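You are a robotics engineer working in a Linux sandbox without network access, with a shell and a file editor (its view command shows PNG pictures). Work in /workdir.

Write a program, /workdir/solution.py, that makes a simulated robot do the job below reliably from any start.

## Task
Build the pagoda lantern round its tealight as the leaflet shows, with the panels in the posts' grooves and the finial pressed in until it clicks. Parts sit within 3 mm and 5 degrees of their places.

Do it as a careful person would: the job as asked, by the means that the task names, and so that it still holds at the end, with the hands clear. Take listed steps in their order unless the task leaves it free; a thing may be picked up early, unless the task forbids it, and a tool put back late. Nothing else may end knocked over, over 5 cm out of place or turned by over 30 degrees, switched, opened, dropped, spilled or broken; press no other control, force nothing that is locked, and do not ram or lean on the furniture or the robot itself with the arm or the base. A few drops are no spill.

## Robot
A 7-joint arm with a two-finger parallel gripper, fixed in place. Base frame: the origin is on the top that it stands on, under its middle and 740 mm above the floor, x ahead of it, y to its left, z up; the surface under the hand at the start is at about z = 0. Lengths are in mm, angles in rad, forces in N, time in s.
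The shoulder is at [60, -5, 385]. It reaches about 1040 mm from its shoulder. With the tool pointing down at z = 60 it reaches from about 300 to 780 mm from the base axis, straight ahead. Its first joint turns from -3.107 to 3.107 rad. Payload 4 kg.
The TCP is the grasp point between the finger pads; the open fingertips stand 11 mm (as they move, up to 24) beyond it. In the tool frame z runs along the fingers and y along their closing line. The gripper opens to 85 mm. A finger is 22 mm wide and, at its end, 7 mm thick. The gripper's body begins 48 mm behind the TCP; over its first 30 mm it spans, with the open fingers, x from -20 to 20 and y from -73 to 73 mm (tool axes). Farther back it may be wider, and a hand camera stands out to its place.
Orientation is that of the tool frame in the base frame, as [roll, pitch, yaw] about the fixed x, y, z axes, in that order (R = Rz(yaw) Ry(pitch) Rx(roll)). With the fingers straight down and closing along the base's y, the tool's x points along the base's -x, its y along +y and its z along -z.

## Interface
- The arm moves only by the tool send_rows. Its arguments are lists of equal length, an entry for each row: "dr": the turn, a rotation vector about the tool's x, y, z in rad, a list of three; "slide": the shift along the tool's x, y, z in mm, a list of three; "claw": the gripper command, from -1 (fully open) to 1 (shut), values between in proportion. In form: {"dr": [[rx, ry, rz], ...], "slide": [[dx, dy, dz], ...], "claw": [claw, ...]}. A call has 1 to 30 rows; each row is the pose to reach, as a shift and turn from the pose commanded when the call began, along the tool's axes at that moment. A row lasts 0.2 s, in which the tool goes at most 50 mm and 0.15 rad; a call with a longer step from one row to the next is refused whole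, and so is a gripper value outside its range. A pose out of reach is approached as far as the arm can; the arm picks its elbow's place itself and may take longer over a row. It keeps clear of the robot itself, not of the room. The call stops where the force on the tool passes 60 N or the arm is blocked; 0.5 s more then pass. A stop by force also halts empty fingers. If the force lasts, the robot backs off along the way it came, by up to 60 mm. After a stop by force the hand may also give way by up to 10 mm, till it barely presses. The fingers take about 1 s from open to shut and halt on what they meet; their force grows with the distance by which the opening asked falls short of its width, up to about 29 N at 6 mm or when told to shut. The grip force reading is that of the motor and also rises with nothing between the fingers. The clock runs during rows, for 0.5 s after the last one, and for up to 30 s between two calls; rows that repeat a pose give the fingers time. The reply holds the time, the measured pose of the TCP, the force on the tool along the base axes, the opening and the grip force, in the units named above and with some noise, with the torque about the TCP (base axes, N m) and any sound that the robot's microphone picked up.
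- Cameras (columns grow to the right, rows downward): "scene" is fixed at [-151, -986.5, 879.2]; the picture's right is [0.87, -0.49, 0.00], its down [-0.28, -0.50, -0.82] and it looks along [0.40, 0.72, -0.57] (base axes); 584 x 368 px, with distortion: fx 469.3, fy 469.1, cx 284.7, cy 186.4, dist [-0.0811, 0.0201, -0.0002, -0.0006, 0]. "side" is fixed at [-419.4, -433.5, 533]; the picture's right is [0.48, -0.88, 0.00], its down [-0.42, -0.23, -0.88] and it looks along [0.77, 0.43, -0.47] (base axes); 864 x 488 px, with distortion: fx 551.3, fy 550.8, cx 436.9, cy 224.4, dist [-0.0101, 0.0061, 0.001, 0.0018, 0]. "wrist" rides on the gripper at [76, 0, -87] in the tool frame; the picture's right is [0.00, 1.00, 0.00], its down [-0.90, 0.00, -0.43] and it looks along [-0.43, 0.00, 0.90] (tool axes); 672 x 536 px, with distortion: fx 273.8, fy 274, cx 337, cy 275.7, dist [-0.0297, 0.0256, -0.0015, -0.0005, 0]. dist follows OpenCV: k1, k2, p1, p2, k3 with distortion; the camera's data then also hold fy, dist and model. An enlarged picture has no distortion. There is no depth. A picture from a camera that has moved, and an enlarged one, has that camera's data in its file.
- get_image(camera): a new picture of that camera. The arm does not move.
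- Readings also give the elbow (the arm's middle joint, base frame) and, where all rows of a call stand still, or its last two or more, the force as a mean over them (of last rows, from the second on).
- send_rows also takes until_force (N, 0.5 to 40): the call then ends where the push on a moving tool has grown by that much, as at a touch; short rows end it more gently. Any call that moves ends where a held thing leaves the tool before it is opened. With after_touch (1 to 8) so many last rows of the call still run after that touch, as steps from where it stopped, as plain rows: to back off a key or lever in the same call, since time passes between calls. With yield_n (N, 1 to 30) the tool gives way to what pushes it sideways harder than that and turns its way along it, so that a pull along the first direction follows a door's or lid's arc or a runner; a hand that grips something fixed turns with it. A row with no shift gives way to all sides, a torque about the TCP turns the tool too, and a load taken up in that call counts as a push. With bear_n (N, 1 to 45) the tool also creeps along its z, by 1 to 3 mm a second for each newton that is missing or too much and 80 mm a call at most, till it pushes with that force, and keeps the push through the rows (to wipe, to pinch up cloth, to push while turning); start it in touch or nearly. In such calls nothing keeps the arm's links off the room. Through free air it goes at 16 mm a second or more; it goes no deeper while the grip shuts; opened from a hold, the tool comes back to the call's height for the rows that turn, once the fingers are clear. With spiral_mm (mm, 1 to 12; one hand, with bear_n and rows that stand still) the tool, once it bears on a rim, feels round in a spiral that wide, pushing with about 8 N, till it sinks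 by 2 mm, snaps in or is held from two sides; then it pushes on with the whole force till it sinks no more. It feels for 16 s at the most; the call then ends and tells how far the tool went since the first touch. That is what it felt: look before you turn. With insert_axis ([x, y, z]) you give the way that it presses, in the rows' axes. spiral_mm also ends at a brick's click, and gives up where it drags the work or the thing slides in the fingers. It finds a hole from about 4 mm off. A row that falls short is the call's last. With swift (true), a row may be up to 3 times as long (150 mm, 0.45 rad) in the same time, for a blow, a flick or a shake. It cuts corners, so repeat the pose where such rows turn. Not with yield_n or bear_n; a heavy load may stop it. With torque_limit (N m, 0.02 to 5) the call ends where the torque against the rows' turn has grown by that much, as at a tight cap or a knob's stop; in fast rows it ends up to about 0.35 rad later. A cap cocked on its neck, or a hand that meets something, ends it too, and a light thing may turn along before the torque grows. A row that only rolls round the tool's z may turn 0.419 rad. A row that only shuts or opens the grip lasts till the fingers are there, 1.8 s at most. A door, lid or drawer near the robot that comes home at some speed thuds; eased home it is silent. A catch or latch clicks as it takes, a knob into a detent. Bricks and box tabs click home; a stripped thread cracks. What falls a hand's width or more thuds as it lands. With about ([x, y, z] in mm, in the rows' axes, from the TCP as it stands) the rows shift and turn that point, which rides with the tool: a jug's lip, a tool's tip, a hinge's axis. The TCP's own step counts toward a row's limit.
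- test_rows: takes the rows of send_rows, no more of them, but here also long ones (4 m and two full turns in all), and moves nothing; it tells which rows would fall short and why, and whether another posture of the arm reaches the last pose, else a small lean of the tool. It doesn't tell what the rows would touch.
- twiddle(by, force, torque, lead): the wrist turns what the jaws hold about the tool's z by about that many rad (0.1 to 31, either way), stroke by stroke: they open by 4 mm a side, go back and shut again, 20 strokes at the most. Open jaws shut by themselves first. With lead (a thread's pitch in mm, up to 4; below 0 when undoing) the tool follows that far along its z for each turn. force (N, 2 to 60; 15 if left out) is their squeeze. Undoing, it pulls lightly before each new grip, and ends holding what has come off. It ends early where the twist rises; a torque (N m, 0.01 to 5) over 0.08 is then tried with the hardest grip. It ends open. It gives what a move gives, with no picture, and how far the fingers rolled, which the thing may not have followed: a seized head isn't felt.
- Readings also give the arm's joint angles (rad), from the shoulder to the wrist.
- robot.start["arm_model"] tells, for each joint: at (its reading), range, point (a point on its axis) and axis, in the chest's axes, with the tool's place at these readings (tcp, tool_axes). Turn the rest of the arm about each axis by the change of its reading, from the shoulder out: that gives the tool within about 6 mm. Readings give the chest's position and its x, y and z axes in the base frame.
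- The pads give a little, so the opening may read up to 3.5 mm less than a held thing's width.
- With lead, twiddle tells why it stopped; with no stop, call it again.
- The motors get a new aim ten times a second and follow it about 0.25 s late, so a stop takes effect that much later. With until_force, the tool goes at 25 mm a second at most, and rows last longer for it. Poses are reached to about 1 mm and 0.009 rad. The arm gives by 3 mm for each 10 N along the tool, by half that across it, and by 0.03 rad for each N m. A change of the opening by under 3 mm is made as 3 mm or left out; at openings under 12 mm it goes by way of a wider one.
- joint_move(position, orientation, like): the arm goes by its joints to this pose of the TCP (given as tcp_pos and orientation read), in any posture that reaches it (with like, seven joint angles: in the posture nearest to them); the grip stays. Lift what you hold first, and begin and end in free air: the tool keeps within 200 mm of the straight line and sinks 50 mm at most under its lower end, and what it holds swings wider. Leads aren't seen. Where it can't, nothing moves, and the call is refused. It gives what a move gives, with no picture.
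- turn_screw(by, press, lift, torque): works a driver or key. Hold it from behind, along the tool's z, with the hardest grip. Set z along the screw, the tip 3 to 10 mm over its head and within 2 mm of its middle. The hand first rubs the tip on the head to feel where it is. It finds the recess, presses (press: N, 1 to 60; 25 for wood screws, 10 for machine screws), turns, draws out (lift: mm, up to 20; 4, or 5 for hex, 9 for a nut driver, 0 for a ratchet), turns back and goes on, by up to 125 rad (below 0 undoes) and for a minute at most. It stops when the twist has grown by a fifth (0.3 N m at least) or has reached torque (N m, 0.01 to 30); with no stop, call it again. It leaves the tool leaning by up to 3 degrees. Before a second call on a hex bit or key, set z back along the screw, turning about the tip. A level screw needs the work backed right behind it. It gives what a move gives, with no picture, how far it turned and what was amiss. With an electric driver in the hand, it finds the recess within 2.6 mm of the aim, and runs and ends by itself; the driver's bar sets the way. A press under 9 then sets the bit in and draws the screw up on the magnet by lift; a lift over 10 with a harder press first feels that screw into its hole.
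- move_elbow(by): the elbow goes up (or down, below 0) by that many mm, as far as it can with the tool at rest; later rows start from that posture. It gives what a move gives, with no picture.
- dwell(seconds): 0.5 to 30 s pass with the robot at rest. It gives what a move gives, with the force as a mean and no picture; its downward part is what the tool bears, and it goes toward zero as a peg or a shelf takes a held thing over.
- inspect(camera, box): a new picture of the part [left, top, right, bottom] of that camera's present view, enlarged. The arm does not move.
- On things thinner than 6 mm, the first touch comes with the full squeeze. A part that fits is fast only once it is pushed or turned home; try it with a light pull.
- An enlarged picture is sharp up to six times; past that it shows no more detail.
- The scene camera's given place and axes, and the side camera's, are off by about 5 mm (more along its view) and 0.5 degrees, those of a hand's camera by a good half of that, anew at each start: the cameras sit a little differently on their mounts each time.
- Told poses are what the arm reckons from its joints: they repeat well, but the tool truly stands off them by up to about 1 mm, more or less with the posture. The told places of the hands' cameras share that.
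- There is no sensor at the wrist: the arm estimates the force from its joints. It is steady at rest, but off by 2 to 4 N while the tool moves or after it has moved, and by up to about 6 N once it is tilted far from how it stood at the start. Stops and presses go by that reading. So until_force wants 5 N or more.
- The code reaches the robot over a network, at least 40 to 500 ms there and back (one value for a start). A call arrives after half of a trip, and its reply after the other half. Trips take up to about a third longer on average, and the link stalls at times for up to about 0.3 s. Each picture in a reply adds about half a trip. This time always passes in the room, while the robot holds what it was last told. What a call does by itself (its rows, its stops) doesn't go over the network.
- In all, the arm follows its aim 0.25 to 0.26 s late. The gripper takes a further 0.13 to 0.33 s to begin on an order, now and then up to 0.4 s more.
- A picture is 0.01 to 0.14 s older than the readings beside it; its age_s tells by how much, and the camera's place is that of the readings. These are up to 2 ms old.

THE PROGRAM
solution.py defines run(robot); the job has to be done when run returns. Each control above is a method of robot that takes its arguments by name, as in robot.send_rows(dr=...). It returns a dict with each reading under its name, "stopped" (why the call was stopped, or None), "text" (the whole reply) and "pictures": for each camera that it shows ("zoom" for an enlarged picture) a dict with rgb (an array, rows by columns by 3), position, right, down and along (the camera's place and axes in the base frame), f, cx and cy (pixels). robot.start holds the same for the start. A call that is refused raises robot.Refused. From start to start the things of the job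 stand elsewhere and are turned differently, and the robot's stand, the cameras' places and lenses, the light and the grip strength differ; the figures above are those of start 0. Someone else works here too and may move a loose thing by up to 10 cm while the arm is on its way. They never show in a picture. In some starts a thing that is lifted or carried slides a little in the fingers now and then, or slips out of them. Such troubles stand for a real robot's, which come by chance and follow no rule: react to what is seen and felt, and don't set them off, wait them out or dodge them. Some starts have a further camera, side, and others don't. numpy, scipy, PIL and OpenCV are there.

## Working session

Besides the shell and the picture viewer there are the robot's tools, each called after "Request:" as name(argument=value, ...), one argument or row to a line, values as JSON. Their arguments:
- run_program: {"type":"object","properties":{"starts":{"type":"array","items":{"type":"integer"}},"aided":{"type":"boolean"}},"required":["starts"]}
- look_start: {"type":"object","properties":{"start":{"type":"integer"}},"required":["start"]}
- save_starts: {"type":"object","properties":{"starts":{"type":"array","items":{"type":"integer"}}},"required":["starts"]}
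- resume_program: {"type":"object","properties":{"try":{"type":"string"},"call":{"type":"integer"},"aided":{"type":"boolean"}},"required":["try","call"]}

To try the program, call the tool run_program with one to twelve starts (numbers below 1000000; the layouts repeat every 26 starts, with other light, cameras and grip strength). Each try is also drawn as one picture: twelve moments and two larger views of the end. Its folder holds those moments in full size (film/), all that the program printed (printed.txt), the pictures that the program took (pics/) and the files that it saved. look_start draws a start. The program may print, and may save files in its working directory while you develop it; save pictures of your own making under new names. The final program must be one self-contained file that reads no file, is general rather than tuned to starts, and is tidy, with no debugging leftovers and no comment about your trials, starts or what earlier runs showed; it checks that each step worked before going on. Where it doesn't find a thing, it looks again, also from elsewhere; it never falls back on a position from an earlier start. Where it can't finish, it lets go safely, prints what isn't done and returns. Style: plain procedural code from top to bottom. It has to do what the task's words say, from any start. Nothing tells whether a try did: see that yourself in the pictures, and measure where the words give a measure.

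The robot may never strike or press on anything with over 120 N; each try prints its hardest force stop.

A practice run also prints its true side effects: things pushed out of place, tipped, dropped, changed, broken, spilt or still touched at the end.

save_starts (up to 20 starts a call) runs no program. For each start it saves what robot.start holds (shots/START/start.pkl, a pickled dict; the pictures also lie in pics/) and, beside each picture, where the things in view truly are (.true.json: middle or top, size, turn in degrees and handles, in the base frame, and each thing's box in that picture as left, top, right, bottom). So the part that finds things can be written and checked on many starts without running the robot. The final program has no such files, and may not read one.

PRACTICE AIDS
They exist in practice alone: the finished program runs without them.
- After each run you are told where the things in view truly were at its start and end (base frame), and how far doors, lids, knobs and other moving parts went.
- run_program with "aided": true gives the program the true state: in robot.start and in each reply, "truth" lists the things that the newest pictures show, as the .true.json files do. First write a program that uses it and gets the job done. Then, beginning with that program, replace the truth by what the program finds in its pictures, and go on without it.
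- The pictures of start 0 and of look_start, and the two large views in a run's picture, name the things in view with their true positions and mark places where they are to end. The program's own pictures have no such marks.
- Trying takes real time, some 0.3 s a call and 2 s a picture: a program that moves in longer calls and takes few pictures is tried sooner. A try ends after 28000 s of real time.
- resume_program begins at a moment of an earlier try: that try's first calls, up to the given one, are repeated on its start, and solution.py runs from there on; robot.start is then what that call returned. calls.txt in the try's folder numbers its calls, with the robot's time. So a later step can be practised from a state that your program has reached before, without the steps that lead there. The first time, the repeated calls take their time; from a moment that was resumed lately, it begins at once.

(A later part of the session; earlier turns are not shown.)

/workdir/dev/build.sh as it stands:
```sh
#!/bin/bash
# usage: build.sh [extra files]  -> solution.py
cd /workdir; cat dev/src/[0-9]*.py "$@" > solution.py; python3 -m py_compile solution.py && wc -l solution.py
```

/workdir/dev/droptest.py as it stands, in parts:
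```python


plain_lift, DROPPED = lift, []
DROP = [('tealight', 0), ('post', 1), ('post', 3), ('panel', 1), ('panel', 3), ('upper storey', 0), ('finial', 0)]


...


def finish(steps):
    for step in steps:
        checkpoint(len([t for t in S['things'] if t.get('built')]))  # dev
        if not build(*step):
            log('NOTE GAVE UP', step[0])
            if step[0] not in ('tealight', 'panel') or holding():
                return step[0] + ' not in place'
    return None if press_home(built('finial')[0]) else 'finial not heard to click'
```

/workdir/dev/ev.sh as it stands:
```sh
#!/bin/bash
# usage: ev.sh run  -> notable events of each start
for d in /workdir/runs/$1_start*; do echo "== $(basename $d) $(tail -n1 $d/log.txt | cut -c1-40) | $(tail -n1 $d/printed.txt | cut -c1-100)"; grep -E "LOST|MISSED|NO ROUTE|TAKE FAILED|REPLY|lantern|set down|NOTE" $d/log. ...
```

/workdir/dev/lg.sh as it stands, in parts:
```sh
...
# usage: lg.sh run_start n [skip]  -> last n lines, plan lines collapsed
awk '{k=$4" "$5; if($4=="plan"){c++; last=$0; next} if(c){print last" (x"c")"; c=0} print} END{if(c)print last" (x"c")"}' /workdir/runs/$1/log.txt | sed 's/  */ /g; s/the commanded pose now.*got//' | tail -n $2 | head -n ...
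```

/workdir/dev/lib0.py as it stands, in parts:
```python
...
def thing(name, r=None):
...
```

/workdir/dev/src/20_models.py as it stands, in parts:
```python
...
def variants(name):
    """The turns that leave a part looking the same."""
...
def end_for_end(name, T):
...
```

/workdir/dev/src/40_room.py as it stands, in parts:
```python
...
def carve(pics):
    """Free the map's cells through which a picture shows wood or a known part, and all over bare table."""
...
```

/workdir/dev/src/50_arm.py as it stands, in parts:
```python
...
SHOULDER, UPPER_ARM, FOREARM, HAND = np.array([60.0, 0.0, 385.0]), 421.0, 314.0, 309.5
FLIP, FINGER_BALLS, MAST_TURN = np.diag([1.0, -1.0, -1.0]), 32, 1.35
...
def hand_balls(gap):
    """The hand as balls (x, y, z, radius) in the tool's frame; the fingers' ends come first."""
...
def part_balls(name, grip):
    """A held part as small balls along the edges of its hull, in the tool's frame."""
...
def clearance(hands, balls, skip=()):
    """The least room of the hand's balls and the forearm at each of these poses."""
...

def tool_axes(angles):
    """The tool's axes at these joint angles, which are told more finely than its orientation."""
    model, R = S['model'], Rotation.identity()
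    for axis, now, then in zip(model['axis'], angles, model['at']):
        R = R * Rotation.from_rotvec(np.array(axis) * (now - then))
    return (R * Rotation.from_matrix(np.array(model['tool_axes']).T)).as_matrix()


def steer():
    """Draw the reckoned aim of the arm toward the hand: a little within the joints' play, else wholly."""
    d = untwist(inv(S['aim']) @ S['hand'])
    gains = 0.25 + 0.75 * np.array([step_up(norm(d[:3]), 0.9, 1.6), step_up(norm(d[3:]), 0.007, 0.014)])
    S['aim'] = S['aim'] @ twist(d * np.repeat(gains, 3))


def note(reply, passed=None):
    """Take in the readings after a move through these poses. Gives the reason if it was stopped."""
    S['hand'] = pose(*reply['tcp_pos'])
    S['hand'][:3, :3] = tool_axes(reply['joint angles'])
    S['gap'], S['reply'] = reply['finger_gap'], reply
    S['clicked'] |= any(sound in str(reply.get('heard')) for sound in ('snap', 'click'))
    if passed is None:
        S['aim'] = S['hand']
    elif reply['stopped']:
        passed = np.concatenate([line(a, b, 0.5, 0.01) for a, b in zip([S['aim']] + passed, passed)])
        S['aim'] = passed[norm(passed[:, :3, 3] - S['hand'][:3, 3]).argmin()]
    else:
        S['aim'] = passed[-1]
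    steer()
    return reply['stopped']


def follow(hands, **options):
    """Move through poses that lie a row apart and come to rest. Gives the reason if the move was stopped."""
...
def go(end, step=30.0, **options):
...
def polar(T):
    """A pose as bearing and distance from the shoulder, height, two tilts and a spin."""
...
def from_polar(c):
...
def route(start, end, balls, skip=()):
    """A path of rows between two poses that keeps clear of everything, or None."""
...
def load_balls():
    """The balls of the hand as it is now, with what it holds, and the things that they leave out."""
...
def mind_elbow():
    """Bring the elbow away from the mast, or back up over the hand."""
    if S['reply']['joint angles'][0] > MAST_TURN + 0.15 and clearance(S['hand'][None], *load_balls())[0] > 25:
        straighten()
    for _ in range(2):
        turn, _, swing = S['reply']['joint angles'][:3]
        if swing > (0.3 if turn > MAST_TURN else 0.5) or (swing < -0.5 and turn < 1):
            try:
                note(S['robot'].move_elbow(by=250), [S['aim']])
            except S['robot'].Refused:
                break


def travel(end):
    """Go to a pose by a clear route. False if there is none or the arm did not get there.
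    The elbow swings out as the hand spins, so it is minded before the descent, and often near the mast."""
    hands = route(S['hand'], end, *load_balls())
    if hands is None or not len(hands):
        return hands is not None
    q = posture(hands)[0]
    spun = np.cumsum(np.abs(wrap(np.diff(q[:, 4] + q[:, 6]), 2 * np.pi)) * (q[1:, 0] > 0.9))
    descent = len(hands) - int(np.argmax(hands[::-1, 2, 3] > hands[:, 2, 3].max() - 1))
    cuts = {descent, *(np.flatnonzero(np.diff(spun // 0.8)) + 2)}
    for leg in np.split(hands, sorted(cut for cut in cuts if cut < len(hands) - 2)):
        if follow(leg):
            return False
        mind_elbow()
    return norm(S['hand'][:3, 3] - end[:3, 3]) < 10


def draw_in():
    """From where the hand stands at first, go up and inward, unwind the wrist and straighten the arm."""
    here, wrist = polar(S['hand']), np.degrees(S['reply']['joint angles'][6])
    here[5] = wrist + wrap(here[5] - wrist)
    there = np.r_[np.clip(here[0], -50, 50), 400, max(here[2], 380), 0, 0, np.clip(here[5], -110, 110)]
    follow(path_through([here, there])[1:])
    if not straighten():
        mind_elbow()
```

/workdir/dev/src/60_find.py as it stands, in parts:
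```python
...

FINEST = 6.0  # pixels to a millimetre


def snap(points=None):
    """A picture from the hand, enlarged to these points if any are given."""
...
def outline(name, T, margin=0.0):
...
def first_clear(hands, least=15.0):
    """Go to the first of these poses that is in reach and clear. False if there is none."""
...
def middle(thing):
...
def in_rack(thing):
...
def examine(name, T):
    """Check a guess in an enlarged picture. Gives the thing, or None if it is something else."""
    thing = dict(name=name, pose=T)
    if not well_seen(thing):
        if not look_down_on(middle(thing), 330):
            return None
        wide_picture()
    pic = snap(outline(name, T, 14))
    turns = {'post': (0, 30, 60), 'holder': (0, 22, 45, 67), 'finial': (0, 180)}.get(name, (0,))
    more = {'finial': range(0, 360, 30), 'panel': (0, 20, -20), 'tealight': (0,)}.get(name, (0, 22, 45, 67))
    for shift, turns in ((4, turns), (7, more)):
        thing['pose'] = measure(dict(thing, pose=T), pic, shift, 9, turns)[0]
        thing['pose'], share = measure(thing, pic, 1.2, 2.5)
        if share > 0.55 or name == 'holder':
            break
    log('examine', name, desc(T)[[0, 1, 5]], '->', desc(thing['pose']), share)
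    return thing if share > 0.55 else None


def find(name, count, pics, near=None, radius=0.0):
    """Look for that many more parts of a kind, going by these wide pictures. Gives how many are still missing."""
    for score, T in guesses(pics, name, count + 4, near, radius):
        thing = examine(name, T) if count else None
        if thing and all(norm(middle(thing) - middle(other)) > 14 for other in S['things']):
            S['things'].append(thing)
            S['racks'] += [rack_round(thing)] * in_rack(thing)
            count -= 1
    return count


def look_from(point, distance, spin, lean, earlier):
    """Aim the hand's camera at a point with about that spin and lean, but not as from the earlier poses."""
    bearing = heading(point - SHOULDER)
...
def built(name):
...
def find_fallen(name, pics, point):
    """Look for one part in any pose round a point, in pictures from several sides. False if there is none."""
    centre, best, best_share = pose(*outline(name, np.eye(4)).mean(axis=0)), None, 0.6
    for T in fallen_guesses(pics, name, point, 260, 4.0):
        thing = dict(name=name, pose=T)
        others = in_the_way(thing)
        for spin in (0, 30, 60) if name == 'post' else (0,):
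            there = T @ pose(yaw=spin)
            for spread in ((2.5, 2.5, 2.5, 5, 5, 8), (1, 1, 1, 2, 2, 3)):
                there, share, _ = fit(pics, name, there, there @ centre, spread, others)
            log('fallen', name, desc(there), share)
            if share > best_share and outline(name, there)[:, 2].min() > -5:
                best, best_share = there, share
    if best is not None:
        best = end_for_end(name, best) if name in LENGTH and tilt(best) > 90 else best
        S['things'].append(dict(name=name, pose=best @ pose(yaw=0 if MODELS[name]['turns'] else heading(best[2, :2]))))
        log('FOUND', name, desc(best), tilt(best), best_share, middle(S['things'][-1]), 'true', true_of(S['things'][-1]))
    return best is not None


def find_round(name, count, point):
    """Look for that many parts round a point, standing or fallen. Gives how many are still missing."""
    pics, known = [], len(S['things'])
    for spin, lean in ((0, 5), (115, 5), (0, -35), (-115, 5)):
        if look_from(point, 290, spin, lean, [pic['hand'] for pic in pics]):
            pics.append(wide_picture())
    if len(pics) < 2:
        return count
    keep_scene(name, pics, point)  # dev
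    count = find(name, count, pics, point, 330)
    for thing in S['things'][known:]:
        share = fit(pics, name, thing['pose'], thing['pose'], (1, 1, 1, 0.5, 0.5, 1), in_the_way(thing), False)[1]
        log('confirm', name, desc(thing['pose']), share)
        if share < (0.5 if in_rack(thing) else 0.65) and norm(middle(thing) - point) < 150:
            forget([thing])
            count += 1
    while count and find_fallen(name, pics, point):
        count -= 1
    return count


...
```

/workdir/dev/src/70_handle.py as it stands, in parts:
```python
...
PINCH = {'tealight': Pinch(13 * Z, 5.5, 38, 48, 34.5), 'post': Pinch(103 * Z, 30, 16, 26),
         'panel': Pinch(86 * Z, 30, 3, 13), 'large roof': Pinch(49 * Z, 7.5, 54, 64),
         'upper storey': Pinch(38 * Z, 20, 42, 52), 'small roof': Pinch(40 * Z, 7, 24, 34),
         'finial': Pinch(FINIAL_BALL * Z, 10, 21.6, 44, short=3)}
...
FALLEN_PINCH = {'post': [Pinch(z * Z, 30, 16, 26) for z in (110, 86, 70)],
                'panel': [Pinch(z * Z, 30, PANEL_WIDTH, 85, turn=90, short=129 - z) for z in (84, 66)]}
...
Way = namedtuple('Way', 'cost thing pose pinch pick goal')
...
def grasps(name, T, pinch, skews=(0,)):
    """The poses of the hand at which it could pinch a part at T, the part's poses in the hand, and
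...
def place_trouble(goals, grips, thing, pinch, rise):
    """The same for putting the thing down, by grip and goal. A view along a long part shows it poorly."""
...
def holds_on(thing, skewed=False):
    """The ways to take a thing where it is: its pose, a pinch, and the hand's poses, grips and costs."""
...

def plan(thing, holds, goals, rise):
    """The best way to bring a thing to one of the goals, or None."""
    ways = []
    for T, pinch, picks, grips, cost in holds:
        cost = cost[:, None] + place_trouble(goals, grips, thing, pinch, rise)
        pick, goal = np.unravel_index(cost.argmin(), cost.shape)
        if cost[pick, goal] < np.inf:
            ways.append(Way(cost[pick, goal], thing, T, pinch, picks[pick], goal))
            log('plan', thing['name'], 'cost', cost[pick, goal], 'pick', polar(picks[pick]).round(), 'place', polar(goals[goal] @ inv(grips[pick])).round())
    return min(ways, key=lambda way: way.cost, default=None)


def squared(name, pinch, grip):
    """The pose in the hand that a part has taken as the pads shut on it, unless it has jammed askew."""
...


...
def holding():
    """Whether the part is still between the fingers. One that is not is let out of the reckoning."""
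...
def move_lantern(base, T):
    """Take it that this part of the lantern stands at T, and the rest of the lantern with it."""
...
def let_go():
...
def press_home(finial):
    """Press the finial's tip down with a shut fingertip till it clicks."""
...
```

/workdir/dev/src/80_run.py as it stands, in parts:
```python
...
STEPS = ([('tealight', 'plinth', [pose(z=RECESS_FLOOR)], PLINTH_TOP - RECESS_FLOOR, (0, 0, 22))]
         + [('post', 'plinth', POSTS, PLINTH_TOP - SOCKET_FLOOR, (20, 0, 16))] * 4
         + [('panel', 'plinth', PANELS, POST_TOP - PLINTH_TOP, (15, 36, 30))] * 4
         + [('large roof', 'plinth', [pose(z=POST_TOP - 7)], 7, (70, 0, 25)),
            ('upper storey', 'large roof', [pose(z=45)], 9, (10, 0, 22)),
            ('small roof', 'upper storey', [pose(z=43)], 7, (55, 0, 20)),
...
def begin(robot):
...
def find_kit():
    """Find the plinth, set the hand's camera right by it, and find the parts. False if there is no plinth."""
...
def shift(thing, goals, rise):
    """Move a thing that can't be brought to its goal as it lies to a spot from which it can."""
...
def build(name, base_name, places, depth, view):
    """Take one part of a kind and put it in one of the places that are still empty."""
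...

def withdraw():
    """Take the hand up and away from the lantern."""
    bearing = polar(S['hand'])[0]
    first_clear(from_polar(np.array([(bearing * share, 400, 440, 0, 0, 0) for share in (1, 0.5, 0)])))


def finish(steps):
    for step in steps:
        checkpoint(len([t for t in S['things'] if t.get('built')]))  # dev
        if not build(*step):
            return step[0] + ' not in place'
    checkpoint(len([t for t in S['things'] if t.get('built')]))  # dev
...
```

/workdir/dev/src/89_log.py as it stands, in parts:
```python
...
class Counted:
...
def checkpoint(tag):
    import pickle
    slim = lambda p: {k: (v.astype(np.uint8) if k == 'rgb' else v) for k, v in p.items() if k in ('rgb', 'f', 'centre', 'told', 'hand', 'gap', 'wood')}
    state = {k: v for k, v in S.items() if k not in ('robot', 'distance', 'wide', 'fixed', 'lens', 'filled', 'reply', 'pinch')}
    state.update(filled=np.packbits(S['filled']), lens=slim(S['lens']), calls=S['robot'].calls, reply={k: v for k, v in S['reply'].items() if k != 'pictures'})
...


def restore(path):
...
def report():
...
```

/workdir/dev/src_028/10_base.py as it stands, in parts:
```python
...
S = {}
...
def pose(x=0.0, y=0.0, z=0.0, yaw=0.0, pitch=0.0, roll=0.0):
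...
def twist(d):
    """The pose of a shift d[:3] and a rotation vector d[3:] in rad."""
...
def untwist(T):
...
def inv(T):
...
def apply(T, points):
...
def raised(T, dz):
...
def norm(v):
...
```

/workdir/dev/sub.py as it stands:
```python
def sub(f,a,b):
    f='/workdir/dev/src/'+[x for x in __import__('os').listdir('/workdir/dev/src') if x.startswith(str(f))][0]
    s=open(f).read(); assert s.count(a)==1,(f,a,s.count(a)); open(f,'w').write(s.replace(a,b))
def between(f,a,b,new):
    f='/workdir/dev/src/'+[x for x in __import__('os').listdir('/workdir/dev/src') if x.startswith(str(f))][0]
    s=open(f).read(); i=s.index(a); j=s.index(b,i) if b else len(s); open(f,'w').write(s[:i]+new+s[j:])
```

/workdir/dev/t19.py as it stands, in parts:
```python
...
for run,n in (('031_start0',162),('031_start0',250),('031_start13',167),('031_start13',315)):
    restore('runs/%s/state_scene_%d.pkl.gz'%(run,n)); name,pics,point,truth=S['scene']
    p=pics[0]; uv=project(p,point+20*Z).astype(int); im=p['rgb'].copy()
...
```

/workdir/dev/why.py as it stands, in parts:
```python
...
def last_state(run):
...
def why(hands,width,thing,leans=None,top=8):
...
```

```bash
cd /workdir && python3 - <<'E'
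exec(open('dev/sub.py').read())
between(50,"def tool_axes(","def steer(",'''def linkage(angles):
    """The tool's pose at these joint angles, which are told more finely than its orientation, and how
    it shifts and turns with each of them."""
    model, T, axes, points = S['model'], pose(z=SHOULDER[2]), [], []
    for axis, point, now, then in zip(model['axis'], np.array(model['point']), angles, model['at']):
        axes.append(T[:3, :3] @ axis)
        points.append(apply(T, point))
        T = T @ twist(np.r_[point, np.array(axis) * (now - then)]) @ pose(*-point)
    hand = pose(*apply(T, model['tcp']))
    hand[:3, :3] = Rotation.from_matrix(T[:3, :3] @ np.array(model['tool_axes']).T).as_matrix()
    return hand, np.hstack([np.cross(axes, hand[:3, 3] - points), axes]).T


''')
sub(50,"""    S['hand'] = pose(*reply['tcp_pos'])
    S['hand'][:3, :3] = tool_axes(reply['joint angles'])
""","""    S['hand'] = linkage(reply['joint angles'])[0]
    S['hand'][:3, 3] = reply['tcp_pos']
""")
sub(50,"> MAST_TURN + 0.15 and clearance(S['hand'][None], *load_balls())[0] > 25:","> MAST_TURN + 0.07 and clearance(S['hand'][None], *load_balls())[0] > 20:")
between(50,"def travel(","def draw_in(",'''def safe_rows(hands):
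    """How many of these poses the arm can pass, moving its joints as little as it can, before its
    elbow swings toward the mast."""
    angles = np.array(S['reply']['joint angles'])
    for count, hand in enumerate(np.repeat(hands, 2, axis=0)):
        T, motion = linkage(angles)
        angles += np.linalg.pinv(motion) @ np.r_[hand[:3, 3] - T[:3, 3], untwist(hand @ inv(T))[3:]]
        if angles[0] > MAST_TURN + 0.16:
            return max(count // 2, 1)
    return len(hands)


def travel(end):
    """Go to a pose by a clear route. False if there is none or the arm did not get there.
    The elbow swings out as the hand spins, so it is minded before the descent and near the mast."""
    hands = route(S['hand'], end, *load_balls())
    if hands is None or not len(hands):
        return hands is not None
    descent = len(hands) - int(np.argmax(hands[::-1, 2, 3] > hands[:, 2, 3].max() - 1))
    for leg in np.split(hands, [descent] if descent < len(hands) - 2 else []):
        while len(leg):
            count = safe_rows(leg)
            if follow(leg[:count]):
                return False
            mind_elbow()
            leg = leg[count:]
    return norm(S['hand'][:3, 3] - end[:3, 3]) < 10


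''')
E
dev/build.sh; cat > dev/t22.py <<'E'
exec(open('/workdir/dev/why.py').read())
last_state('032_start1'); r=S['reply']; print(linkage(r['joint angles'])[0].round(3), r['tcp_pos'], S['hand'].round(3)[:3,:3])
E
python3 dev/t22.py; for s in 1 4 7 13; do echo == $s; grep -E "NOTE|FOUND|NO ROUTE|TAKE FAILED|set down|lantern|MISSED" runs/032_start$s/log.txt | sed 's/  */ /g' | cut -c1-150 | awk '!/MISSED/ || c++<2' | head -24; done | tail -n +4 | grep -v "dropped ('finial"
```

```text
2047 solution.py
[[  0.7   -0.71  -0.07 291.77]
 [ -0.71  -0.7    0.06 -12.85]
 [ -0.09   0.    -1.   168.02]
 [  0.     0.     0.     1.  ]] [292.0, -13.0, 168.0] [[ 0.7  -0.71 -0.06]
 [-0.71 -0.7   0.06]
 [-0.09  0.   -1.  ]]
[214 442 78] FOUND post [ 259.34 328.57 7.1 -36.25 -89.82 -133.85] 89.86 0.83 [316.47 338.55 7.24] true ([316.0, 339.0, 8.0], 100.0, 90, [0.0, 16.0])
[272 592 86] NOTE dropped ('post', 3)
[302 646 125] FOUND post [254.13 345.43 7.07 -89.88 0.32 -91.6 ] 89.88 0.85 [312.11 343.82 7.2 ] true ([312.0, 345.0, 8.0], 88.0, 90, [0.0, 16.0])
[321 724 128] set down -0.37
[370 835 133] NOTE dropped ('panel', 1)
[413 903 154] FOUND panel [335.1 506.56 26.52 -88.73 0.15 80.08] 88.73 0.9 [286.84 515. 27.61] true ([286.0, 516.0, 28.0], -100.0, 91, [25.0, 31.0])
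[428 950 157] MISSED panel 99.68 feeling
[474 1047 162] NOTE dropped ('panel', 3)
[507 1110 166] NOTE GAVE UP panel
[543 1189 169] NOTE dropped ('upper storey', 0)
[570 1239 188] FOUND upper storey [ 196. -109.5 20.75 60.48 -89.11 -19.64] 89.56 0.74 [ 177.09 -125.85 20.94] true ([177.0, -126.0, 21.0], -49.0, 90, 
== 4
[103 236 32] NOTE dropped ('tealight', 0)
[136 313 45] FOUND tealight [ 518.18 97.74 11.52 -13.19 38.76 -140.34] 40.61 0.62 [515.43 92.94 19.17] true ([518.0, 97.0, 13.0], -22.0, 138, [-14.0, 
[152 357 47] MISSED tealight 15.81 
[158 369 48] MISSED tealight 4.75 
[461 1067 140] NOTE GAVE UP tealight
[496 1156 143] NOTE dropped ('post', 1)
[537 1235 175] FOUND post [379.23 433.64 7.15 -82.46 87.66 7.76] 89.69 0.68 [379. 491.64 7.46] true ([379.0, 492.0, 8.0], -178.0, 90, [0.0, 16.0])
[588 1381 184] NOTE GAVE UP post
== 7
[98 216 31] NOTE dropped ('tealight', 0)
[123 269 40] FOUND tealight [ 540.25 -116.05 17.78 82.35 87.49 102.34] 89.67 0.73 [ 553.18 -113.14 17.83] true ([541.0, -116.0, 19.0], -70.0, 90, [-8.
[134 300 40] NO ROUTE to place [-12. 514. 50. -9. 13. 33.]
[137 309 41] set down 0.13
[147 329 42] NO ROUTE to place [-12. 525. 50. 5. 15. -18.]
[150 337 43] set down 0.38
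[160 356 44] NO ROUTE to place [-11. 526. 50. -3. 15. 11.]
[163 365 45] set down 0.2
[173 384 46] NO ROUTE to place [-12. 524. 50. 5. 15. -18.]
[176 392 47] set down 0.06
[186 411 48] NO ROUTE to place [-12. 525. 50. 5. 15. -18.]
[189 419 49] set down 0.4
[199 439 50] NO ROUTE to place [-11. 526. 50. -3. 15. 11.]
[202 446 51] set down 0.49
[212 465 51] NO ROUTE to place [-11. 525. 50. -3. 16. 11.]
[215 473 52] set down 0.16
[217 478 52] NOTE GAVE UP tealight
[247 555 56] NOTE dropped ('post', 1)
[273 614 96] FOUND post [ 344.87 404.31 33.61 88.71 0.5 -138. ] 88.71 0.8 [306.06 447.4 34.91] true ([306.0, 447.0, 35.0], -138.0, 89, [26.0, 45.0])
[340 791 110] NOTE dropped ('post', 3)
[374 857 143] FOUND post [341.09 370.42 33.14 47. 87.6 165.73] 88.37 0.84 [313.25 421.27 34.79] true ([313.0, 421.0, 35.0], 29.0, 89, [26.0, 44.0])
[429 1027 149] NOTE dropped ('panel', 1)
[503 1216 163] NOTE GAVE UP panel
[546 1320 169] MISSED large roof 6.55 feeling
== 13
[117 275 34] NOTE dropped ('tealight', 0)
[141 331 45] FOUND tealight [ 502.55 -165.75 25.06 144.07 21.56 26.32] 138.86 0.92 [ 502.49 -171.34 17.57] true ([503.0, -177.0, 13.0], 73.0, 138, [-1
[154 387 63] set down 0.99
[176 444 65] MISSED tealight 6.15 
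[216 550 68] NOTE dropped ('post', 1)
[313 800 82] NOTE dropped ('post', 3)
[341 862 119] FOUND post [630.02 133.73 34.77 88.99 84.22 164.26] 89.9 0.88 [644.77 189.82 34.87] true ([645.0, 190.0, 35.0], -15.0, 90, [26.0, 44.0])
[359 910 127] NOTE GAVE UP post
```

```bash
cd /workdir
awk -F'[][ ]' '$2>=123 && $2<=134' runs/032_start7/log.txt | sed 's/  */ /g' | cut -c1-150 | grep -v "^\[123.*fallen" | head -8; echo; awk -F'[][ ]' '$2>=555' runs/032_start7/log.txt | sed 's/  */ /g' | cut -c1-130 | head -24; echo;  awk -F'[][ ]' '$2>=474 && $2<=507' runs/032_start1/log.txt | grep -v REPLY | sed 's/  */ /g' | cut -c1-130 | head -14; ls runs/032_start*/ | grep scene | tr '\n' ' ' | sed 's/state_scene_//g; s/.pkl.gz//g'
```

```text
[123 269 37] examine tealight [620. 160. 0.] -> [623.95 153.11 0.02 -0. 0.01 0. ] 0.22
[123 269 40] FOUND tealight [ 540.25 -116.05 17.78 82.35 87.49 102.34] 89.67 0.73 [ 553.18 -113.14 17.83] true ([541.0, -116.0, 19.0], -70.0, 90, [-8.
[123 269 40] plan tealight cost 48.65 pick [-12. 515. 33. -8. 14. 32.] place [ 26. 281. 42. 43. -60. 36.]
[129 289 40] take tealight [ 539.74 -116.32 18.28 0.04 -89.72 -159.52] moved [ 0.5 0.09 -0.57] 0.65 true ([541.0, -116.0, 19.0], -70.0, 90, [-8.0, 45.
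[133 298 40] gap 36.8 9.9 [-0.22 0. -0.21]
[134 300 40] NO ROUTE to place [-12. 514. 50. -9. 13. 33.]

[555 1340 170] placed large roof [-0.26 -0.36 -0.2 0.1 -0.03 0.04] 0.99 true ([320.0, 136.0, 144.0], 16.0, 0, [117.0, 171.0])
[555 1340 170] plan upper storey cost 9.77 pick [-32. 321. 49. -2. 16. 6.] place [ 27. 297. 210. 3. 16. -11.]
[559 1349 170] take upper storey [ 328.91 -169.84 -0.15 -0.01 -0. 64.13] moved [ 0.37 0.15 -0.29] 0.86 true ([329.0, -170.0, 25.0]
[563 1358 171] gap 42.0 42.3 [ 0.53 0.06 -0.31]
[567 1364 171] REPLY send_rows None {'heard': 'thud'}
[567 1367 171] NOTE dropped ('upper storey', 0)
[567 1367 171] LOST upper storey [ 344.3 -176.3 181.4 173.82 17.11 -25.96] true ([322.0, -219.0, 21.0], -113.0, 90, [0.0, 42.0])
[581 1398 174] examine upper storey [ 320. -217.5 67.5] -> [ 316.23 -221.94 2.04 -0.14 0.03 67.11] 0.34
[584 1408 175] examine upper storey [ 540. -107.5 45. ] -> [547.16 -98.84 -0.03 0.01 0. 59.83] 0.23
[587 1413 176] examine upper storey [477.5 122.5 75. ] -> [474.8 137.23 -0. 0. 0.01 100.84] 0.18
[588 1413 177] examine upper storey [370. 62.5 22.5] -> [360.04 79.86 -0.03 0.01 0.01 105.37] 0.57
[588 1413 177] confirm upper storey [360.04 79.86 -0.03 0.01 0.01 105.37] 0.47
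[596 1432 179] examine holder [342.5 262.5 0. ] -> [339.96 259.23 0.05 -0. -0.01 56.5 ] 0.28
[596 1432 179] NOTE GAVE UP upper storey
[597 1439 179] END rss 462

[474 1047 162] NOTE dropped ('panel', 3)
[474 1047 162] LOST panel [ 257.5 521.9 146.8 -175.47 -26.11 -14.72] true ([281.0, 542.0, 28.0], -126.0, 91, [25.0, 32.0])
[498 1094 166] examine panel [465. 712.5 105. ] -> [477.56 729.84 8.5 -0.27 0.07 98.31] 0.55
[498 1094 166] confirm panel [477.56 729.84 8.5 -0.27 0.07 98.31] 0.16
[507 1110 166] NOTE GAVE UP panel
[507 1110 166] plan large roof cost 5.87 pick [-47. 420. 63. -6. 5. 49.] place [ 62. 257. 180. -3. 7. 25.]
127 196 286 389 493 555 641 127 229 257 326 116 232 293 313 338 409 430 451 516 110 261 358 443 526 580 
```

```bash
cd /workdir && cat > dev/t23.py <<'E'
exec(open('/workdir/dev/why.py').read())
restore('runs/032_start13/state_scene_%d.pkl.gz'%max(int(f.split('_')[-1].split('.')[0]) for f in glob.glob('runs/032_start13/state_scene_*')))
name,pics,point,truth=S.pop('scene'); log=lambda *a:None
T=pose(630.02,133.73,34.77,164.26,84.22,88.99); th=dict(name='post',pose=T); S['things'].append(th)
print([len(h[2]) for h in holds_on(th)], [(t['name'],middle(t).round()) for t in S['things'] if norm(middle(t)-middle(th))<130])
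for V in (T,end_for_end('post',T)):
  for p in [PINCH['post']]+FALLEN_PINCH['post']:
    hs=grasps('post',V,p)[0]; why(hs[hs[:,2,2]<0],0,th,top=1)
E
python3 dev/t23.py; cat runs/0[23]*_start*/log.txt | grep -a "examine" | grep -v holder | awk '{s=$NF; if (s>0.5 && s<0.8) print $5, s}' | sort | uniq -c | awk '{printf "%s:%s(%s) ", $2,$3,$1}'
```

```text
[] [('panel', array([637., 261.,  56.])), ('panel', array([558., 182.,  56.])), ('post', array([645., 190.,  35.]))]
[ 20. 634.  52.  50. -30.  52.] None reach 42 fingers 5.3 body -36.0 nomap 8.2
[ 21. 638.  52.  49. -31.  51.] None reach 42 fingers 5.2 body -36.0 nomap 5.2
[  19.  627.   54.   41.  -22. -127.] None reach 65 fingers 3.7 body -36.0 nomap 12.5
[  19.  622.   56.   26.  -11. -125.] None reach 57 fingers 3.3 body -36.0 nomap 11.8
[ 14. 593.  53.   3.   5.  61.] None reach 65 fingers 1.7 body -36.0 nomap 27.6
[ 14. 590.  54.   3.   5.  62.] None reach 65 fingers 2.1 body -36.0 nomap 31.3
[ 16. 602.  53.   3.   5.  60.] None reach 65 fingers 1.7 body -23.4 nomap 19.1
[ 17. 610.  54.   3.   5.  58.] None reach 65 fingers 2.0 body -15.8 nomap 11.1
finial:0.73(1) finial:0.74(3) finial:0.75(2) finial:0.76(3) finial:0.77(4) finial:0.78(1) finial:0.79(6) panel:0.55(1) panel:0.57(1) panel:0.58(2) panel:0.6(1) panel:0.66(1) panel:0.72(1) panel:0.77(1) panel:0.79(1) post:0.51(1) post:0.55(1) post:0.57(1) post:0.62(1) post:0.64(1) post:0.66(1) post:0.68(4) post:0.69(1) post:0.7(2) post:0.72(1) post:0.73(1) post:0.74(3) post:0.75(1) post:0.76(2) post:0.77(1) post:0.79(2) upper:0.53(1) upper:0.57(1) upper:0.58(1) 
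```

```bash
cd /workdir && grep -aE "examine (post|panel|upper).* 0\.(5[0-9]|6[0-4]?)$" runs/0[23]*_start*/log.txt | cut -d: -f1 | sort | uniq -c | tr '\n' ' '; python3 - <<'E'
exec(open('dev/sub.py').read())
sub(60,"        if share > 0.55 or name == 'holder':","        if share > 0.6 or name == 'holder':")
sub(60,"    return thing if share > 0.55 else None","    return thing if share > (0.55 if name == 'holder' else 0.6) else None")
sub(60,"        if thing and all(norm(middle(thing) - middle(other)) > 14 for other in S['things']):",
"        if thing and all(norm(middle(thing) - middle(other)) > (90 if other.get('built') else 14) for other in S['things']):")
sub(60,"count = find(name, count, pics, point, 330)","count = find(name, count, pics, point, 200)")
sub(60,"        if share < (0.5 if in_rack(thing) else 0.65) and norm(middle(thing) - point) < 150:","        if share < (0.45 if in_rack(thing) else 0.62):")
sub(60,"""        count -= 1
    return count


def find_again""","""        count -= 1
    carve(pics)
    return count


def find_again""")
sub(60,"""        for spin in (0, 30, 60) if name == 'post' else (0,):
            there = T @ pose(yaw=spin)
""","""        for there in [T] + [T @ other for other in LOOK_ALIKES.get(name, ())]:
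""")
sub(60,"""FINEST = 6.0  # pixels to a millimetre
""","""FINEST = 6.0  # pixels to a millimetre
LOOK_ALIKES = {'post': [pose(yaw=30), pose(yaw=60)], 'tealight': [pose(z=17, roll=180)],
               'upper storey': [pose(z=25) @ turn @ pose(z=-25) for turn in (pose(roll=90), pose(pitch=90))]}
""")
between(70,"def plan(","def squared(",'''def accessible(hand, balls, thing):
    """Whether a route leads to that pose from high over the table."""
    high = from_polar(np.array([(np.clip(polar(hand)[0], -50, 50), 420, 400, 0, 0, 0)]))[0]
    return route(high, hand, balls, (thing,)) is not None


def plan(thing, holds, goals, rise):
    """The best way to bring a thing to one of the goals, or None. An awkward one is checked for a route."""
    ways = []
    for T, pinch, picks, grips, cost in holds:
        cost = cost[:, None] + place_trouble(goals, grips, thing, pinch, rise)
        for pick, goal in zip(*np.unravel_index(np.argsort(cost, axis=None)[:8], cost.shape)):
            over = raised(goals[goal], rise) @ inv(grips[pick])
            balls = np.vstack([hand_balls(pinch.width), part_balls(thing['name'], grips[pick])])
            if cost[pick, goal] < 30 or (cost[pick, goal] < np.inf and accessible(over, balls, thing)):
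                ways.append(Way(cost[pick, goal], thing, T, pinch, picks[pick], goal))
                log('plan', thing['name'], 'cost', cost[pick, goal], 'pick', polar(picks[pick]).round(), 'place', polar(over).round())
                break
    return min(ways, key=lambda way: way.cost, default=None)


''')
E
dev/build.sh; cat > dev/t23.py <<'E'
exec(open('/workdir/dev/why.py').read())
import time
def scene(run,n=None):
    n=n or max(int(f.split('_')[-1].split('.')[0]) for f in glob.glob('runs/%s/state_scene_*'%run))
    restore('runs/%s/state_scene_%d.pkl.gz'%(run,n)); name,pics,point,S['truth']=S.pop('scene')
    for p in pics: p['rgb']=p['rgb'].astype(np.float32)
    return name,pics,point
def log(*a):
    if a[0] in ('FOUND',): print(*[np.round(v,1) if isinstance(v,(float,np.ndarray)) else v for v in a])
def goals_for(name):
    step=[s for s in STEPS if s[0]==name][0]; P=built('plinth')[0]['pose']
    z={'upper storey':117,'small roof':162,'finial':205}.get(name,0)
    return [P@pose(z=z)@l@v for l in step[2] for v in variants(name)], step[3]+step[4][2]
def take(w):
    global WAY; WAY=w; return 'x'
for run,n in (('032_start13',None),('032_start4',127),('032_start7',110),('032_start7',580),('032_start7',443),('032_start1',493),('031_start0',373)):
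    if not glob.glob('runs/%s/state_scene_%s.pkl.gz'%(run,n or '*')): print('no',run,n); continue
    name,pics,point=scene(run,n); print('==',run,n,name); t=time.time()
    if not find_fallen(name,pics,point): continue
    th=S['things'][-1]; carve(pics); goals,rise=goals_for(name); WAY=plan(th,holds_on(th),goals,rise); how='direct'
    if not WAY: how='shift'; shift(th,goals,rise)
    print(how,WAY and round(WAY.cost),round(time.time()-t))
E
for s in 1 4 7 13; do ls runs/032_start$s | grep scene | tr '\n' ' '| sed 's/state_scene_//g; s/.pkl.gz//g'; echo; done; python3 dev/t23.py
```

```text
      1 runs/024_start6/log.txt       7 runs/031_start0/log.txt       2 runs/031_start13/log.txt       2 runs/032_start1/log.txt       1 runs/032_start7/log.txt 2058 solution.py
127 196 286 389 493 555 641 
116 232 293 313 338 409 430 451 516 
110 261 358 443 526 580 
127 229 257 326 
== 032_start13 None post
FOUND post [630.  133.7  34.8  89.   84.2 164.3] 89.9 0.9 [644.8 189.8  34.9] true ([645.0, 190.0, 35.0], -15.0, 90, [26.0, 44.0])
shift None 31
no 032_start4 127
== 032_start7 110 tealight
FOUND tealight [ 557.  -109.9   17.9   86.8   87.6  -72.6] 89.9 0.9 [ 544.2 -112.9   17.9] true ([541.0, -116.0, 19.0], -70.0, 90, [-8.0, 45.0])
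direct 42 4
== 032_start7 580 upper storey
FOUND upper storey [ 332.  -196.4   20.   -12.8  -89.3   80.2] 89.4 0.7 [ 322.4 -219.5   20.3] true ([322.0, -219.0, 21.0], -113.0, 90, [0.0, 42.0])
direct 38 28
== 032_start7 443 panel
FOUND panel [282.6 273.6  35.3  87.  -21.9  16.8] 87.2 0.8 [295.8 226.4  37.6] true ([295.0, 226.0, 39.0], -163.0, 87, [20.0, 57.0])
direct 51 11
== 032_start1 493 panel
FOUND panel [320.5 512.1  27.2 -89.1   1.   53.6] 89.1 0.9 [281.1 541.3  27.9] true ([281.0, 542.0, 28.0], -126.0, 91, [25.0, 32.0])
direct 40 11
== 031_start0 373 upper storey
FOUND upper storey [ 496.2 -249.    21.   -25.2   89.1  -23.4] 89.2 0.8 [ 521.2 -248.2   21.4] true ([521.0, -249.0, 21.0], -12.0, 90, [0.0, 42.0])
direct 36 27
```

```bash
cd /workdir && cat > dev/t24.py <<'E'
src=open('/workdir/dev/t23.py').read(); exec(src[:src.index('for run,n in')])
name,pics,point=scene('032_start13'); th=dict(name='post',pose=pose(630.02,133.73,34.77,164.26,84.22,88.99)); S['things'].append(th); carve(pics)
F=S['distance']==0; H=F.shape[2]-np.argmax(F[:,:,::-1],axis=2); H[~F.any(axis=2)]=0
print('    ',' '.join('%3d'%(y*10-900) for y in range(96,122,2)))
for x in range(116,96,-2): print(x*10-400,'',' '.join('%3d'%H[x,y] for y in range(96,122,2)))
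print([(t['centre'],t['yaw']) for t in S['truth'] if t['name']=='leaflet'])
name,pics,point=scene('032_start4',116); find_fallen(name,pics,point)
E
python3 dev/t24.py
```

```text
      60  80 100 120 140 160 180 200 220 240 260 280 300
760   29  29  29  29  29  29  29   0   0   0   0   0   0
740   29  29  29  29  29  27   0   0   0   0   0   0   0
720   29  29  29  29  29   2   0   0   0   0   0   0   0
700   29  29  29  29   0   0   0   0   0   0   0   0   0
680   23  28  29   0   0   0   0   0   0   0   0   0   0
660    8   2   0   0   0   0   0   0   0   0   0   0   0
640    3   2   0   0   0   0   0   0   0   0   0   0   0
620    0   0   0   0   0   0   0   0   0   0   0   0   0
600    0   0   0   0   0   0   0   0   0   0   0   0   0
580    0   0   0   0   0   0   0   0   0   0   0   0   0
[([811.0, 116.0, 133.0], -136.0)]
FOUND tealight [ 512.4   87.7   24.9  169.4   40.  -136.1] 138.9 0.9 [515.2  92.6  17.4] true ([518.0, 97.0, 13.0], -22.0, 138, [-14.0, 40.0])
```

```bash
cd /workdir && python3 - <<'E'
exec(open('dev/sub.py').read())
between(80,"def withdraw(","def finish(",'''def withdraw():
    """Lower whatever is still held till it rests and let it go; then take the hand up and away."""
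    if holding():
        foot = outline(S['held']['name'], S['hand'] @ S['grip'])[:, 2].min()
        go(raised(S['aim'], -foot - 3), 4, until_force=6)
        let_go()
    bearing = polar(S['hand'])[0]
    first_clear(from_polar(np.array([(bearing * share, 400, 440, 0, 0, 0) for share in (1, 0.5, 0)])))


''')
between(80,"def finish(",None,'''def finish(steps):
    """Carry out the steps in their order. Gives what is left undone."""
    for done, step in enumerate(steps):
        checkpoint(len([t for t in S['things'] if t.get('built')]))  # dev
        if not build(*step):
            return 'not in place: ' + ', '.join(left[0] for left in steps[done:])
    checkpoint(len([t for t in S['things'] if t.get('built')]))  # dev
    return None if press_home(built('finial')[0]) else 'the finial was not heard to click'


def run(robot):
    robot = Counted(robot)  # dev
    begin(robot)
    try:
        undone = finish(STEPS) if find_kit() else 'the plinth was not found, so nothing is built'
    except robot.Refused as refusal:
        undone = f'the lantern is unfinished, as a move was refused: {refusal}'
    withdraw()
    report()  # dev
    print('Not done: ' + undone if undone else 'The lantern is built and the finial clicked.')
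''')
s=open('dev/droptest.py').read()
s=s.replace("('post', 1), ('post', 3), ('panel', 1), ('panel', 3), ('upper storey', 0), ('finial', 0)]","('post', 3), ('panel', 3)]")
s+='''

plain_put, MOVED = put, []


def put(base, local, depth, view):
    key = (S['held']['name'], len(built(S['held']['name'])))
    shifts = {('tealight', 0): (60, -40, 0, 15), ('post', 0): (-30, 50, 0, -10), ('large roof', 0): (20, 25, 0, 8), ('small roof', 0): (-25, 20, 0, 0)}
    if key in shifts and key not in MOVED:
        MOVED.append(key)
        plinth = built('plinth')[0]
        move_lantern(plinth, plinth['pose'] @ pose(*shifts[key]))
        log('NOTE belief moved', key)
    return plain_put(base, local, depth, view)
'''
open('dev/droptest.py','w').write(s)
E
dev/build.sh dev/droptest.py
```

```text
2111 solution.py
```

Request:
run_program(
  starts=[1,7,9],
  aided=true,
)

```text
start 1: the program ran to its end; ended at 1990 s after 966 calls; force stops 0; side effects: none; picture: runs/033_start1/film.png
truly, at the start (base frame, mm): lantern plinth middle [183.0, 224.0, 12.0], turned -3.0 degrees; battery tealight middle [311.0, -95.0, 17.0], turned 92.0 degrees; grooved post middle [295.0, 551.0, 66.0], turned -90.0 degrees; fretwork panel middle [135.0, 536.0, 57.0], turned -90.0 degrees; grooved post middle [295.0, 497.0, 66.0], turned -90.0 degrees; fretwork panel middle [135.0, 424.0, 57.0], turned -90.0 degrees; grooved post middle [295.0, 443.0, 66.0], turned -90.0 degrees; fretwork panel middle [215.0, 536.0, 57.0], turned -90.0 degrees; grooved post middle [295.0, 389.0, 66.0], turned -90.0 degrees; fretwork panel middle [215.0, 424.0, 57.0], turned -90.0 degrees; large roof middle [345.0, -306.0, 27.0], turned -178.0 degrees; upper storey middle [241.0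, -97.0, 25.0], turned -57.0 degrees; small roof middle [73.0, -261.0, 23.0], turned -121.0 degrees; brass finial middle [251.0, 25.0, 10.0], turned -128.0 degrees
truly, at the end (base frame, mm): lantern plinth middle [183.0, 224.0, 12.0], turned -3.0 degrees; battery tealight middle [183.0, 225.0, 35.0], turned 170.0 degrees; grooved post middle [229.0, 266.0, 66.0], turned -93.0 degrees; fretwork panel middle [227.0, 223.0, 73.0], turned -93.0 degrees; grooved post middle [136.0, 183.0, 66.0], turned 178.0 degrees; fretwork panel middle [138.0, 227.0, 73.0], turned -93.0 degrees; grooved post middle [224.0, 178.0, 66.0], turned -93.0 degrees; fretwork panel middle [186.0, 268.0, 73.0], turned 177.0 degrees; grooved post middle [141.0, 271.0, 66.0], turned -95.0 degrees; fretwork panel middle [360.0, 221.0, 1.0], turned 30.0 degrees; large roof middle [399.0, 141.0, 28.0], turned -150.0 degrees; upper storey middle [241.0, -97.0, 25.0], turned -57.0 degrees; small roof middle [73.0, -261.0, 23.0], turned -121.0 degrees; brass finial middle [251.0, 25.0, 10.0], turned -128.0 degrees
Not done: large roof not in place

start 7: the program ran to its end; ended at 673 s after 284 calls; force stops 0; side effects: none; picture: runs/033_start7/film.png
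truly, at the start (base frame, mm): lantern plinth middle [320.0, 136.0, 12.0], turned -164.0 degrees; battery tealight middle [537.0, -82.0, 17.0], turned 12.0 degrees; grooved post middle [345.0, 451.0, 66.0], turned -90.0 degrees; fretwork panel middle [185.0, 436.0, 57.0], turned -90.0 degrees; grooved post middle [345.0, 397.0, 66.0], turned -90.0 degrees; fretwork panel middle [185.0, 324.0, 57.0], turned -90.0 degrees; grooved post middle [345.0, 343.0, 66.0], turned -90.0 degrees; fretwork panel middle [265.0, 436.0, 57.0], turned -90.0 degrees; grooved post middle [345.0, 289.0, 66.0], turned -90.0 degrees; fretwork panel middle [265.0, 324.0, 57.0], turned -90.0 degrees; large roof middle [138.0, -227.0, 27.0], turned -53.0 degrees; upper storey middle [329.0, -170.0, 25.0], turned 64.0 degrees; small roof middle [414.0, -445.0, 23.0], turned -105.0 degrees; brass finial middle [432.0, -93.0, 10.0], turned 16.0 degrees; leaflet middle [551.0, 366.0, 133.0], turned -92.0 degrees
truly, at the end (base frame, mm): lantern plinth middle [320.0, 136.0, 12.0], turned -164.0 degrees; battery tealight middle [321.0, 136.0, 35.0], turned 125.0 degrees; grooved post middle [375.0, 106.0, 66.0], turned -164.0 degrees; fretwork panel middle [185.0, 436.0, 57.0], turned -90.0 degrees; grooved post middle [350.0, 190.0, 66.0], turned -74.0 degrees; fretwork panel middle [185.0, 324.0, 57.0], turned -90.0 degrees; grooved post middle [266.0, 166.0, 66.0], turned -164.0 degrees; fretwork panel middle [265.0, 436.0, 57.0], turned -90.0 degrees; grooved post middle [373.0, 233.0, 8.0], turned 159.0 degrees; fretwork panel middle [265.0, 324.0, 57.0], turned -90.0 degrees; large roof middle [138.0, -227.0, 27.0], turned -53.0 degrees; upper storey middle [329.0, -170.0, 25.0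], turned 64.0 degrees; small roof middle [414.0, -445.0, 23.0], turned -105.0 degrees; brass finial middle [432.0, -93.0, 10.0], turned 16.0 degrees; leaflet middle [551.0, 366.0, 133.0], turned -92.0 degrees
Not done: post not in place

start 9: the program ran to its end; ended at 1910 s after 794 calls; force stops 0; side effects: none; picture: runs/033_start9/film.png
truly, at the start (base frame, mm): lantern plinth middle [358.0, 143.0, 12.0], turned -80.0 degrees; battery tealight middle [301.0, -401.0, 17.0], turned 24.0 degrees; grooved post middle [704.0, 216.0, 66.0], turned -135.0 degrees; fretwork panel middle [581.0, 319.0, 57.0], turned -135.0 degrees; grooved post middle [666.0, 178.0, 66.0], turned -135.0 degrees; fretwork panel middle [501.0, 240.0, 57.0], turned -135.0 degrees; grooved post middle [628.0, 140.0, 66.0], turned -135.0 degrees; fretwork panel middle [637.0, 262.0, 57.0], turned -135.0 degrees; grooved post middle [590.0, 102.0, 66.0], turned -135.0 degrees; fretwork panel middle [558.0, 183.0, 57.0], turned -135.0 degrees; large roof middle [471.0, -169.0, 27.0], turned 150.0 degrees; upper storey middle [251.0, -120.0, 25.0], turned -51.0 degrees; small roof middle [20.0, -250.0, 23.0], turned -113.0 degrees; brass finial middle [350.0, -238.0, 10.0], turned -20.0 degrees
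truly, at the end (base frame, mm): lantern plinth middle [358.0, 143.0, 12.0], turned -80.0 degrees; battery tealight middle [358.0, 143.0, 35.0], turned -159.0 degrees; grooved post middle [394.0, 194.0, 66.0], turned 100.0 degrees; fretwork panel middle [581.0, 319.0, 57.0], turned -135.0 degrees; grooved post middle [594.0, 218.0, 110.0], turned -45.0 degrees; fretwork panel middle [502.0, 240.0, 57.0], turned -135.0 degrees; grooved post middle [307.0, 179.0, 66.0], turned 100.0 degrees; fretwork panel middle [637.0, 262.0, 57.0], turned -135.0 degrees; grooved post middle [409.0, 107.0, 66.0], turned 100.0 degrees; fretwork panel middle [558.0, 183.0, 57.0], turned -135.0 degrees; large roof middle [320.0, 380.0, 27.0], turned -120.0 degrees; upper storey middle [251.0, -120.0, 25.0], turned -51.0 degrees; small roof middle [20.0, -250.0, 23.0], turned -113.0 degrees; brass finial middle [350.0, -238.0, 10.0], turned -20.0 degrees
Not done: large roof not in place
```

```bash
cd /workdir && W=140 dev/ev.sh 033 22
```

```text
== 033_start1 [966 1990 233] END rss 456 | Not done: large roof not in place
[31 67 5] REPLY send_rows stopped in row 1: the arm was blocked (arm near the robot's body); the commanded pose is now the measured one {}
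[112 238 29] NOTE dropped ('tealight', 0)
[112 238 29] LOST tealight [ 300.1 -92.7 137.6 -179.35 26.9 -26.9 ] true ([282.0, -23.0, 17.0], 106.0, 0, [0.0, 33.0])
[137 290 32] NOTE belief moved ('tealight', 0)
[144 305 35] lantern [242.44 180.98 0.34 -0.12 -0.05 13.44] 0.08
[145 305 35] lantern [182.78 224.07 -0.1 0. 0.03 -3.36] 0.99
[162 345 38] NOTE belief moved ('post', 0)
[170 359 41] lantern [159.81 277.28 0.21 -0.03 -0.12 -12.09] 0.05
[171 359 41] lantern [147.87 233.92 0.24 0. -0. -26.49] 0.05
[174 363 43] lantern [156.2 284.97 0.31 -0.04 -0.12 -5.86] 0.09
[175 363 43] lantern [174.53 232.48 0.29 0. 0. 7.6 ] 0.15
[176 363 44] REPLY send_rows stopped in row 26: the arm was blocked (forearm on the robot's body); the commanded pose is now the measured on
[187 388 46] lantern [154.39 275.88 0.26 -0.03 -0.12 -22.76] 0.12
[188 388 46] lantern [182.96 223.72 0.39 -0.07 -0.03 -3.37] 0.9
[250 515 51] REPLY send_rows None {'heard': 'thud'}
[250 518 51] NOTE dropped ('post', 3)
[250 518 51] LOST post [ 281.8 496.3 249.6 177.07 27.84 -174.27] true ([354.0, 480.0, 8.0], -159.0, 90, [0.0, 16.0])
[299 658 90] set down -0.57
[386 854 100] REPLY send_rows None {'heard': 'thud'}
[386 858 100] NOTE dropped ('panel', 3)
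[386 858 100] LOST panel [ 228.4 429.4 238.3 -177.06 20.99 93.47] true ([186.0, 268.0, 73.0], 177.0, 0, [24.0, 122.0])
[434 969 127] lantern [182.39 224.18 0.83 -0.1 0.02 -3.38] 0.0
== 033_start7 [284 673 90] END rss 415 | Not done: post not in place
[98 209 26] REPLY send_rows None {'heard': 'thud'}
[98 212 26] NOTE dropped ('tealight', 0)
[98 212 26] LOST tealight [524. -83.3 140.1 176.91 -6.87 -0.03] true ([579.0, -73.0, 17.0], -23.0, 0, [0.0, 33.0])
[108 236 27] REPLY send_rows None {'out of reach, approached as far as the arm can': 'row 8 (row 8: joint 7 at its end (1 is at the shoulder
[126 276 29] NOTE belief moved ('tealight', 0)
[134 296 32] lantern [381.56 116.47 -0.56 -0. -0.03 37.83] 0.12
[135 296 32] lantern [320.68 135.78 -0.68 -0.03 -0.04 16.36] 0.94
[156 358 36] NOTE belief moved ('post', 0)
[163 373 38] lantern [278.84 174.42 -0.41 0.02 0.01 11.75] 0.05
[164 373 38] lantern [289.17 126.9 -0.48 0.01 0. 16.34] 0.27
[165 373 39] lantern [224.79 149.78 -0.47 0. -0. -20.13] 0.04
[166 373 39] lantern [369.04 166.26 -0.4 -0. 0. -44.06] 0.12
[169 380 40] lantern [285.64 171.14 -0.43 0.02 0.01 3.78] 0.07
[170 380 41] lantern [320.53 135.94 -0.63 0.02 -0. 16.33] 1.0
[176 399 42] MISSED post 16.18 feeling
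[199 452 45] MISSED post 15.67 feeling
[237 535 48] REPLY send_rows None {'heard': 'thud'}
[237 539 48] NOTE dropped ('post', 3)
[237 539 48] LOST post [339.4 294.7 249.7 174.73 9.99 85.24] true ([373.0, 233.0, 8.0], 159.0, 90, [0.0, 16.0])
[283 664 90] NOTE GAVE UP post
== 033_start9 [794 1910 150] END rss 504 | Not done: large roof not in place
[130 326 30] REPLY send_rows None {'heard': 'thud'}
[130 329 30] NOTE dropped ('tealight', 0)
[130 329 30] LOST tealight [ 297.5 -408.4 109.6 -175.18 10.98 -71.3 ] true ([294.0, -410.0, 13.0], -56.0, 138, [-14.0, 40.0])
[154 416 57] set down -0.12
[167 445 58] NOTE belief moved ('tealight', 0)
[178 474 61] lantern [420.18 121.21 -0.52 0.08 -0.07 23.33] 0.09
[179 474 61] lantern [358.13 143.38 -0.27 0.04 -0.02 9.59] 1.0
[199 530 63] NOTE belief moved ('post', 0)
[206 548 66] lantern [318.29 183.47 -0.12 0.15 -0.1 -5.47] 0.03
[207 548 67] lantern [357.97 143.17 -0.45 0.01 0.01 9.53] 0.95
[261 693 72] REPLY send_rows None {'heard': 'thud'}
[261 696 72] NOTE dropped ('post', 3)
[261 696 72] LOST post [665. 182.5 254. 173.5 -4.1 135.01] true ([666.0, 193.0, 84.0], -134.0, 0, [26.0, 142.0])
[294 778 76] MISSED post 5.09 feeling
[366 926 81] NOTE GAVE UP panel
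[427 1050 84] NOTE GAVE UP panel
[491 1178 88] NOTE GAVE UP panel
[556 1315 92] NOTE GAVE UP panel
[557 1315 92] REPLY send_rows None {'heard': 'thud'}
[566 1341 93] NOTE belief moved ('large roof', 0)
[573 1357 95] lantern [373.89 170.88 0.06 0.1 -0.14 17.56] 0.0
[576 1362 97] lantern [373.89 170.88 0.06 0.1 -0.14 17.56] 0.0
```

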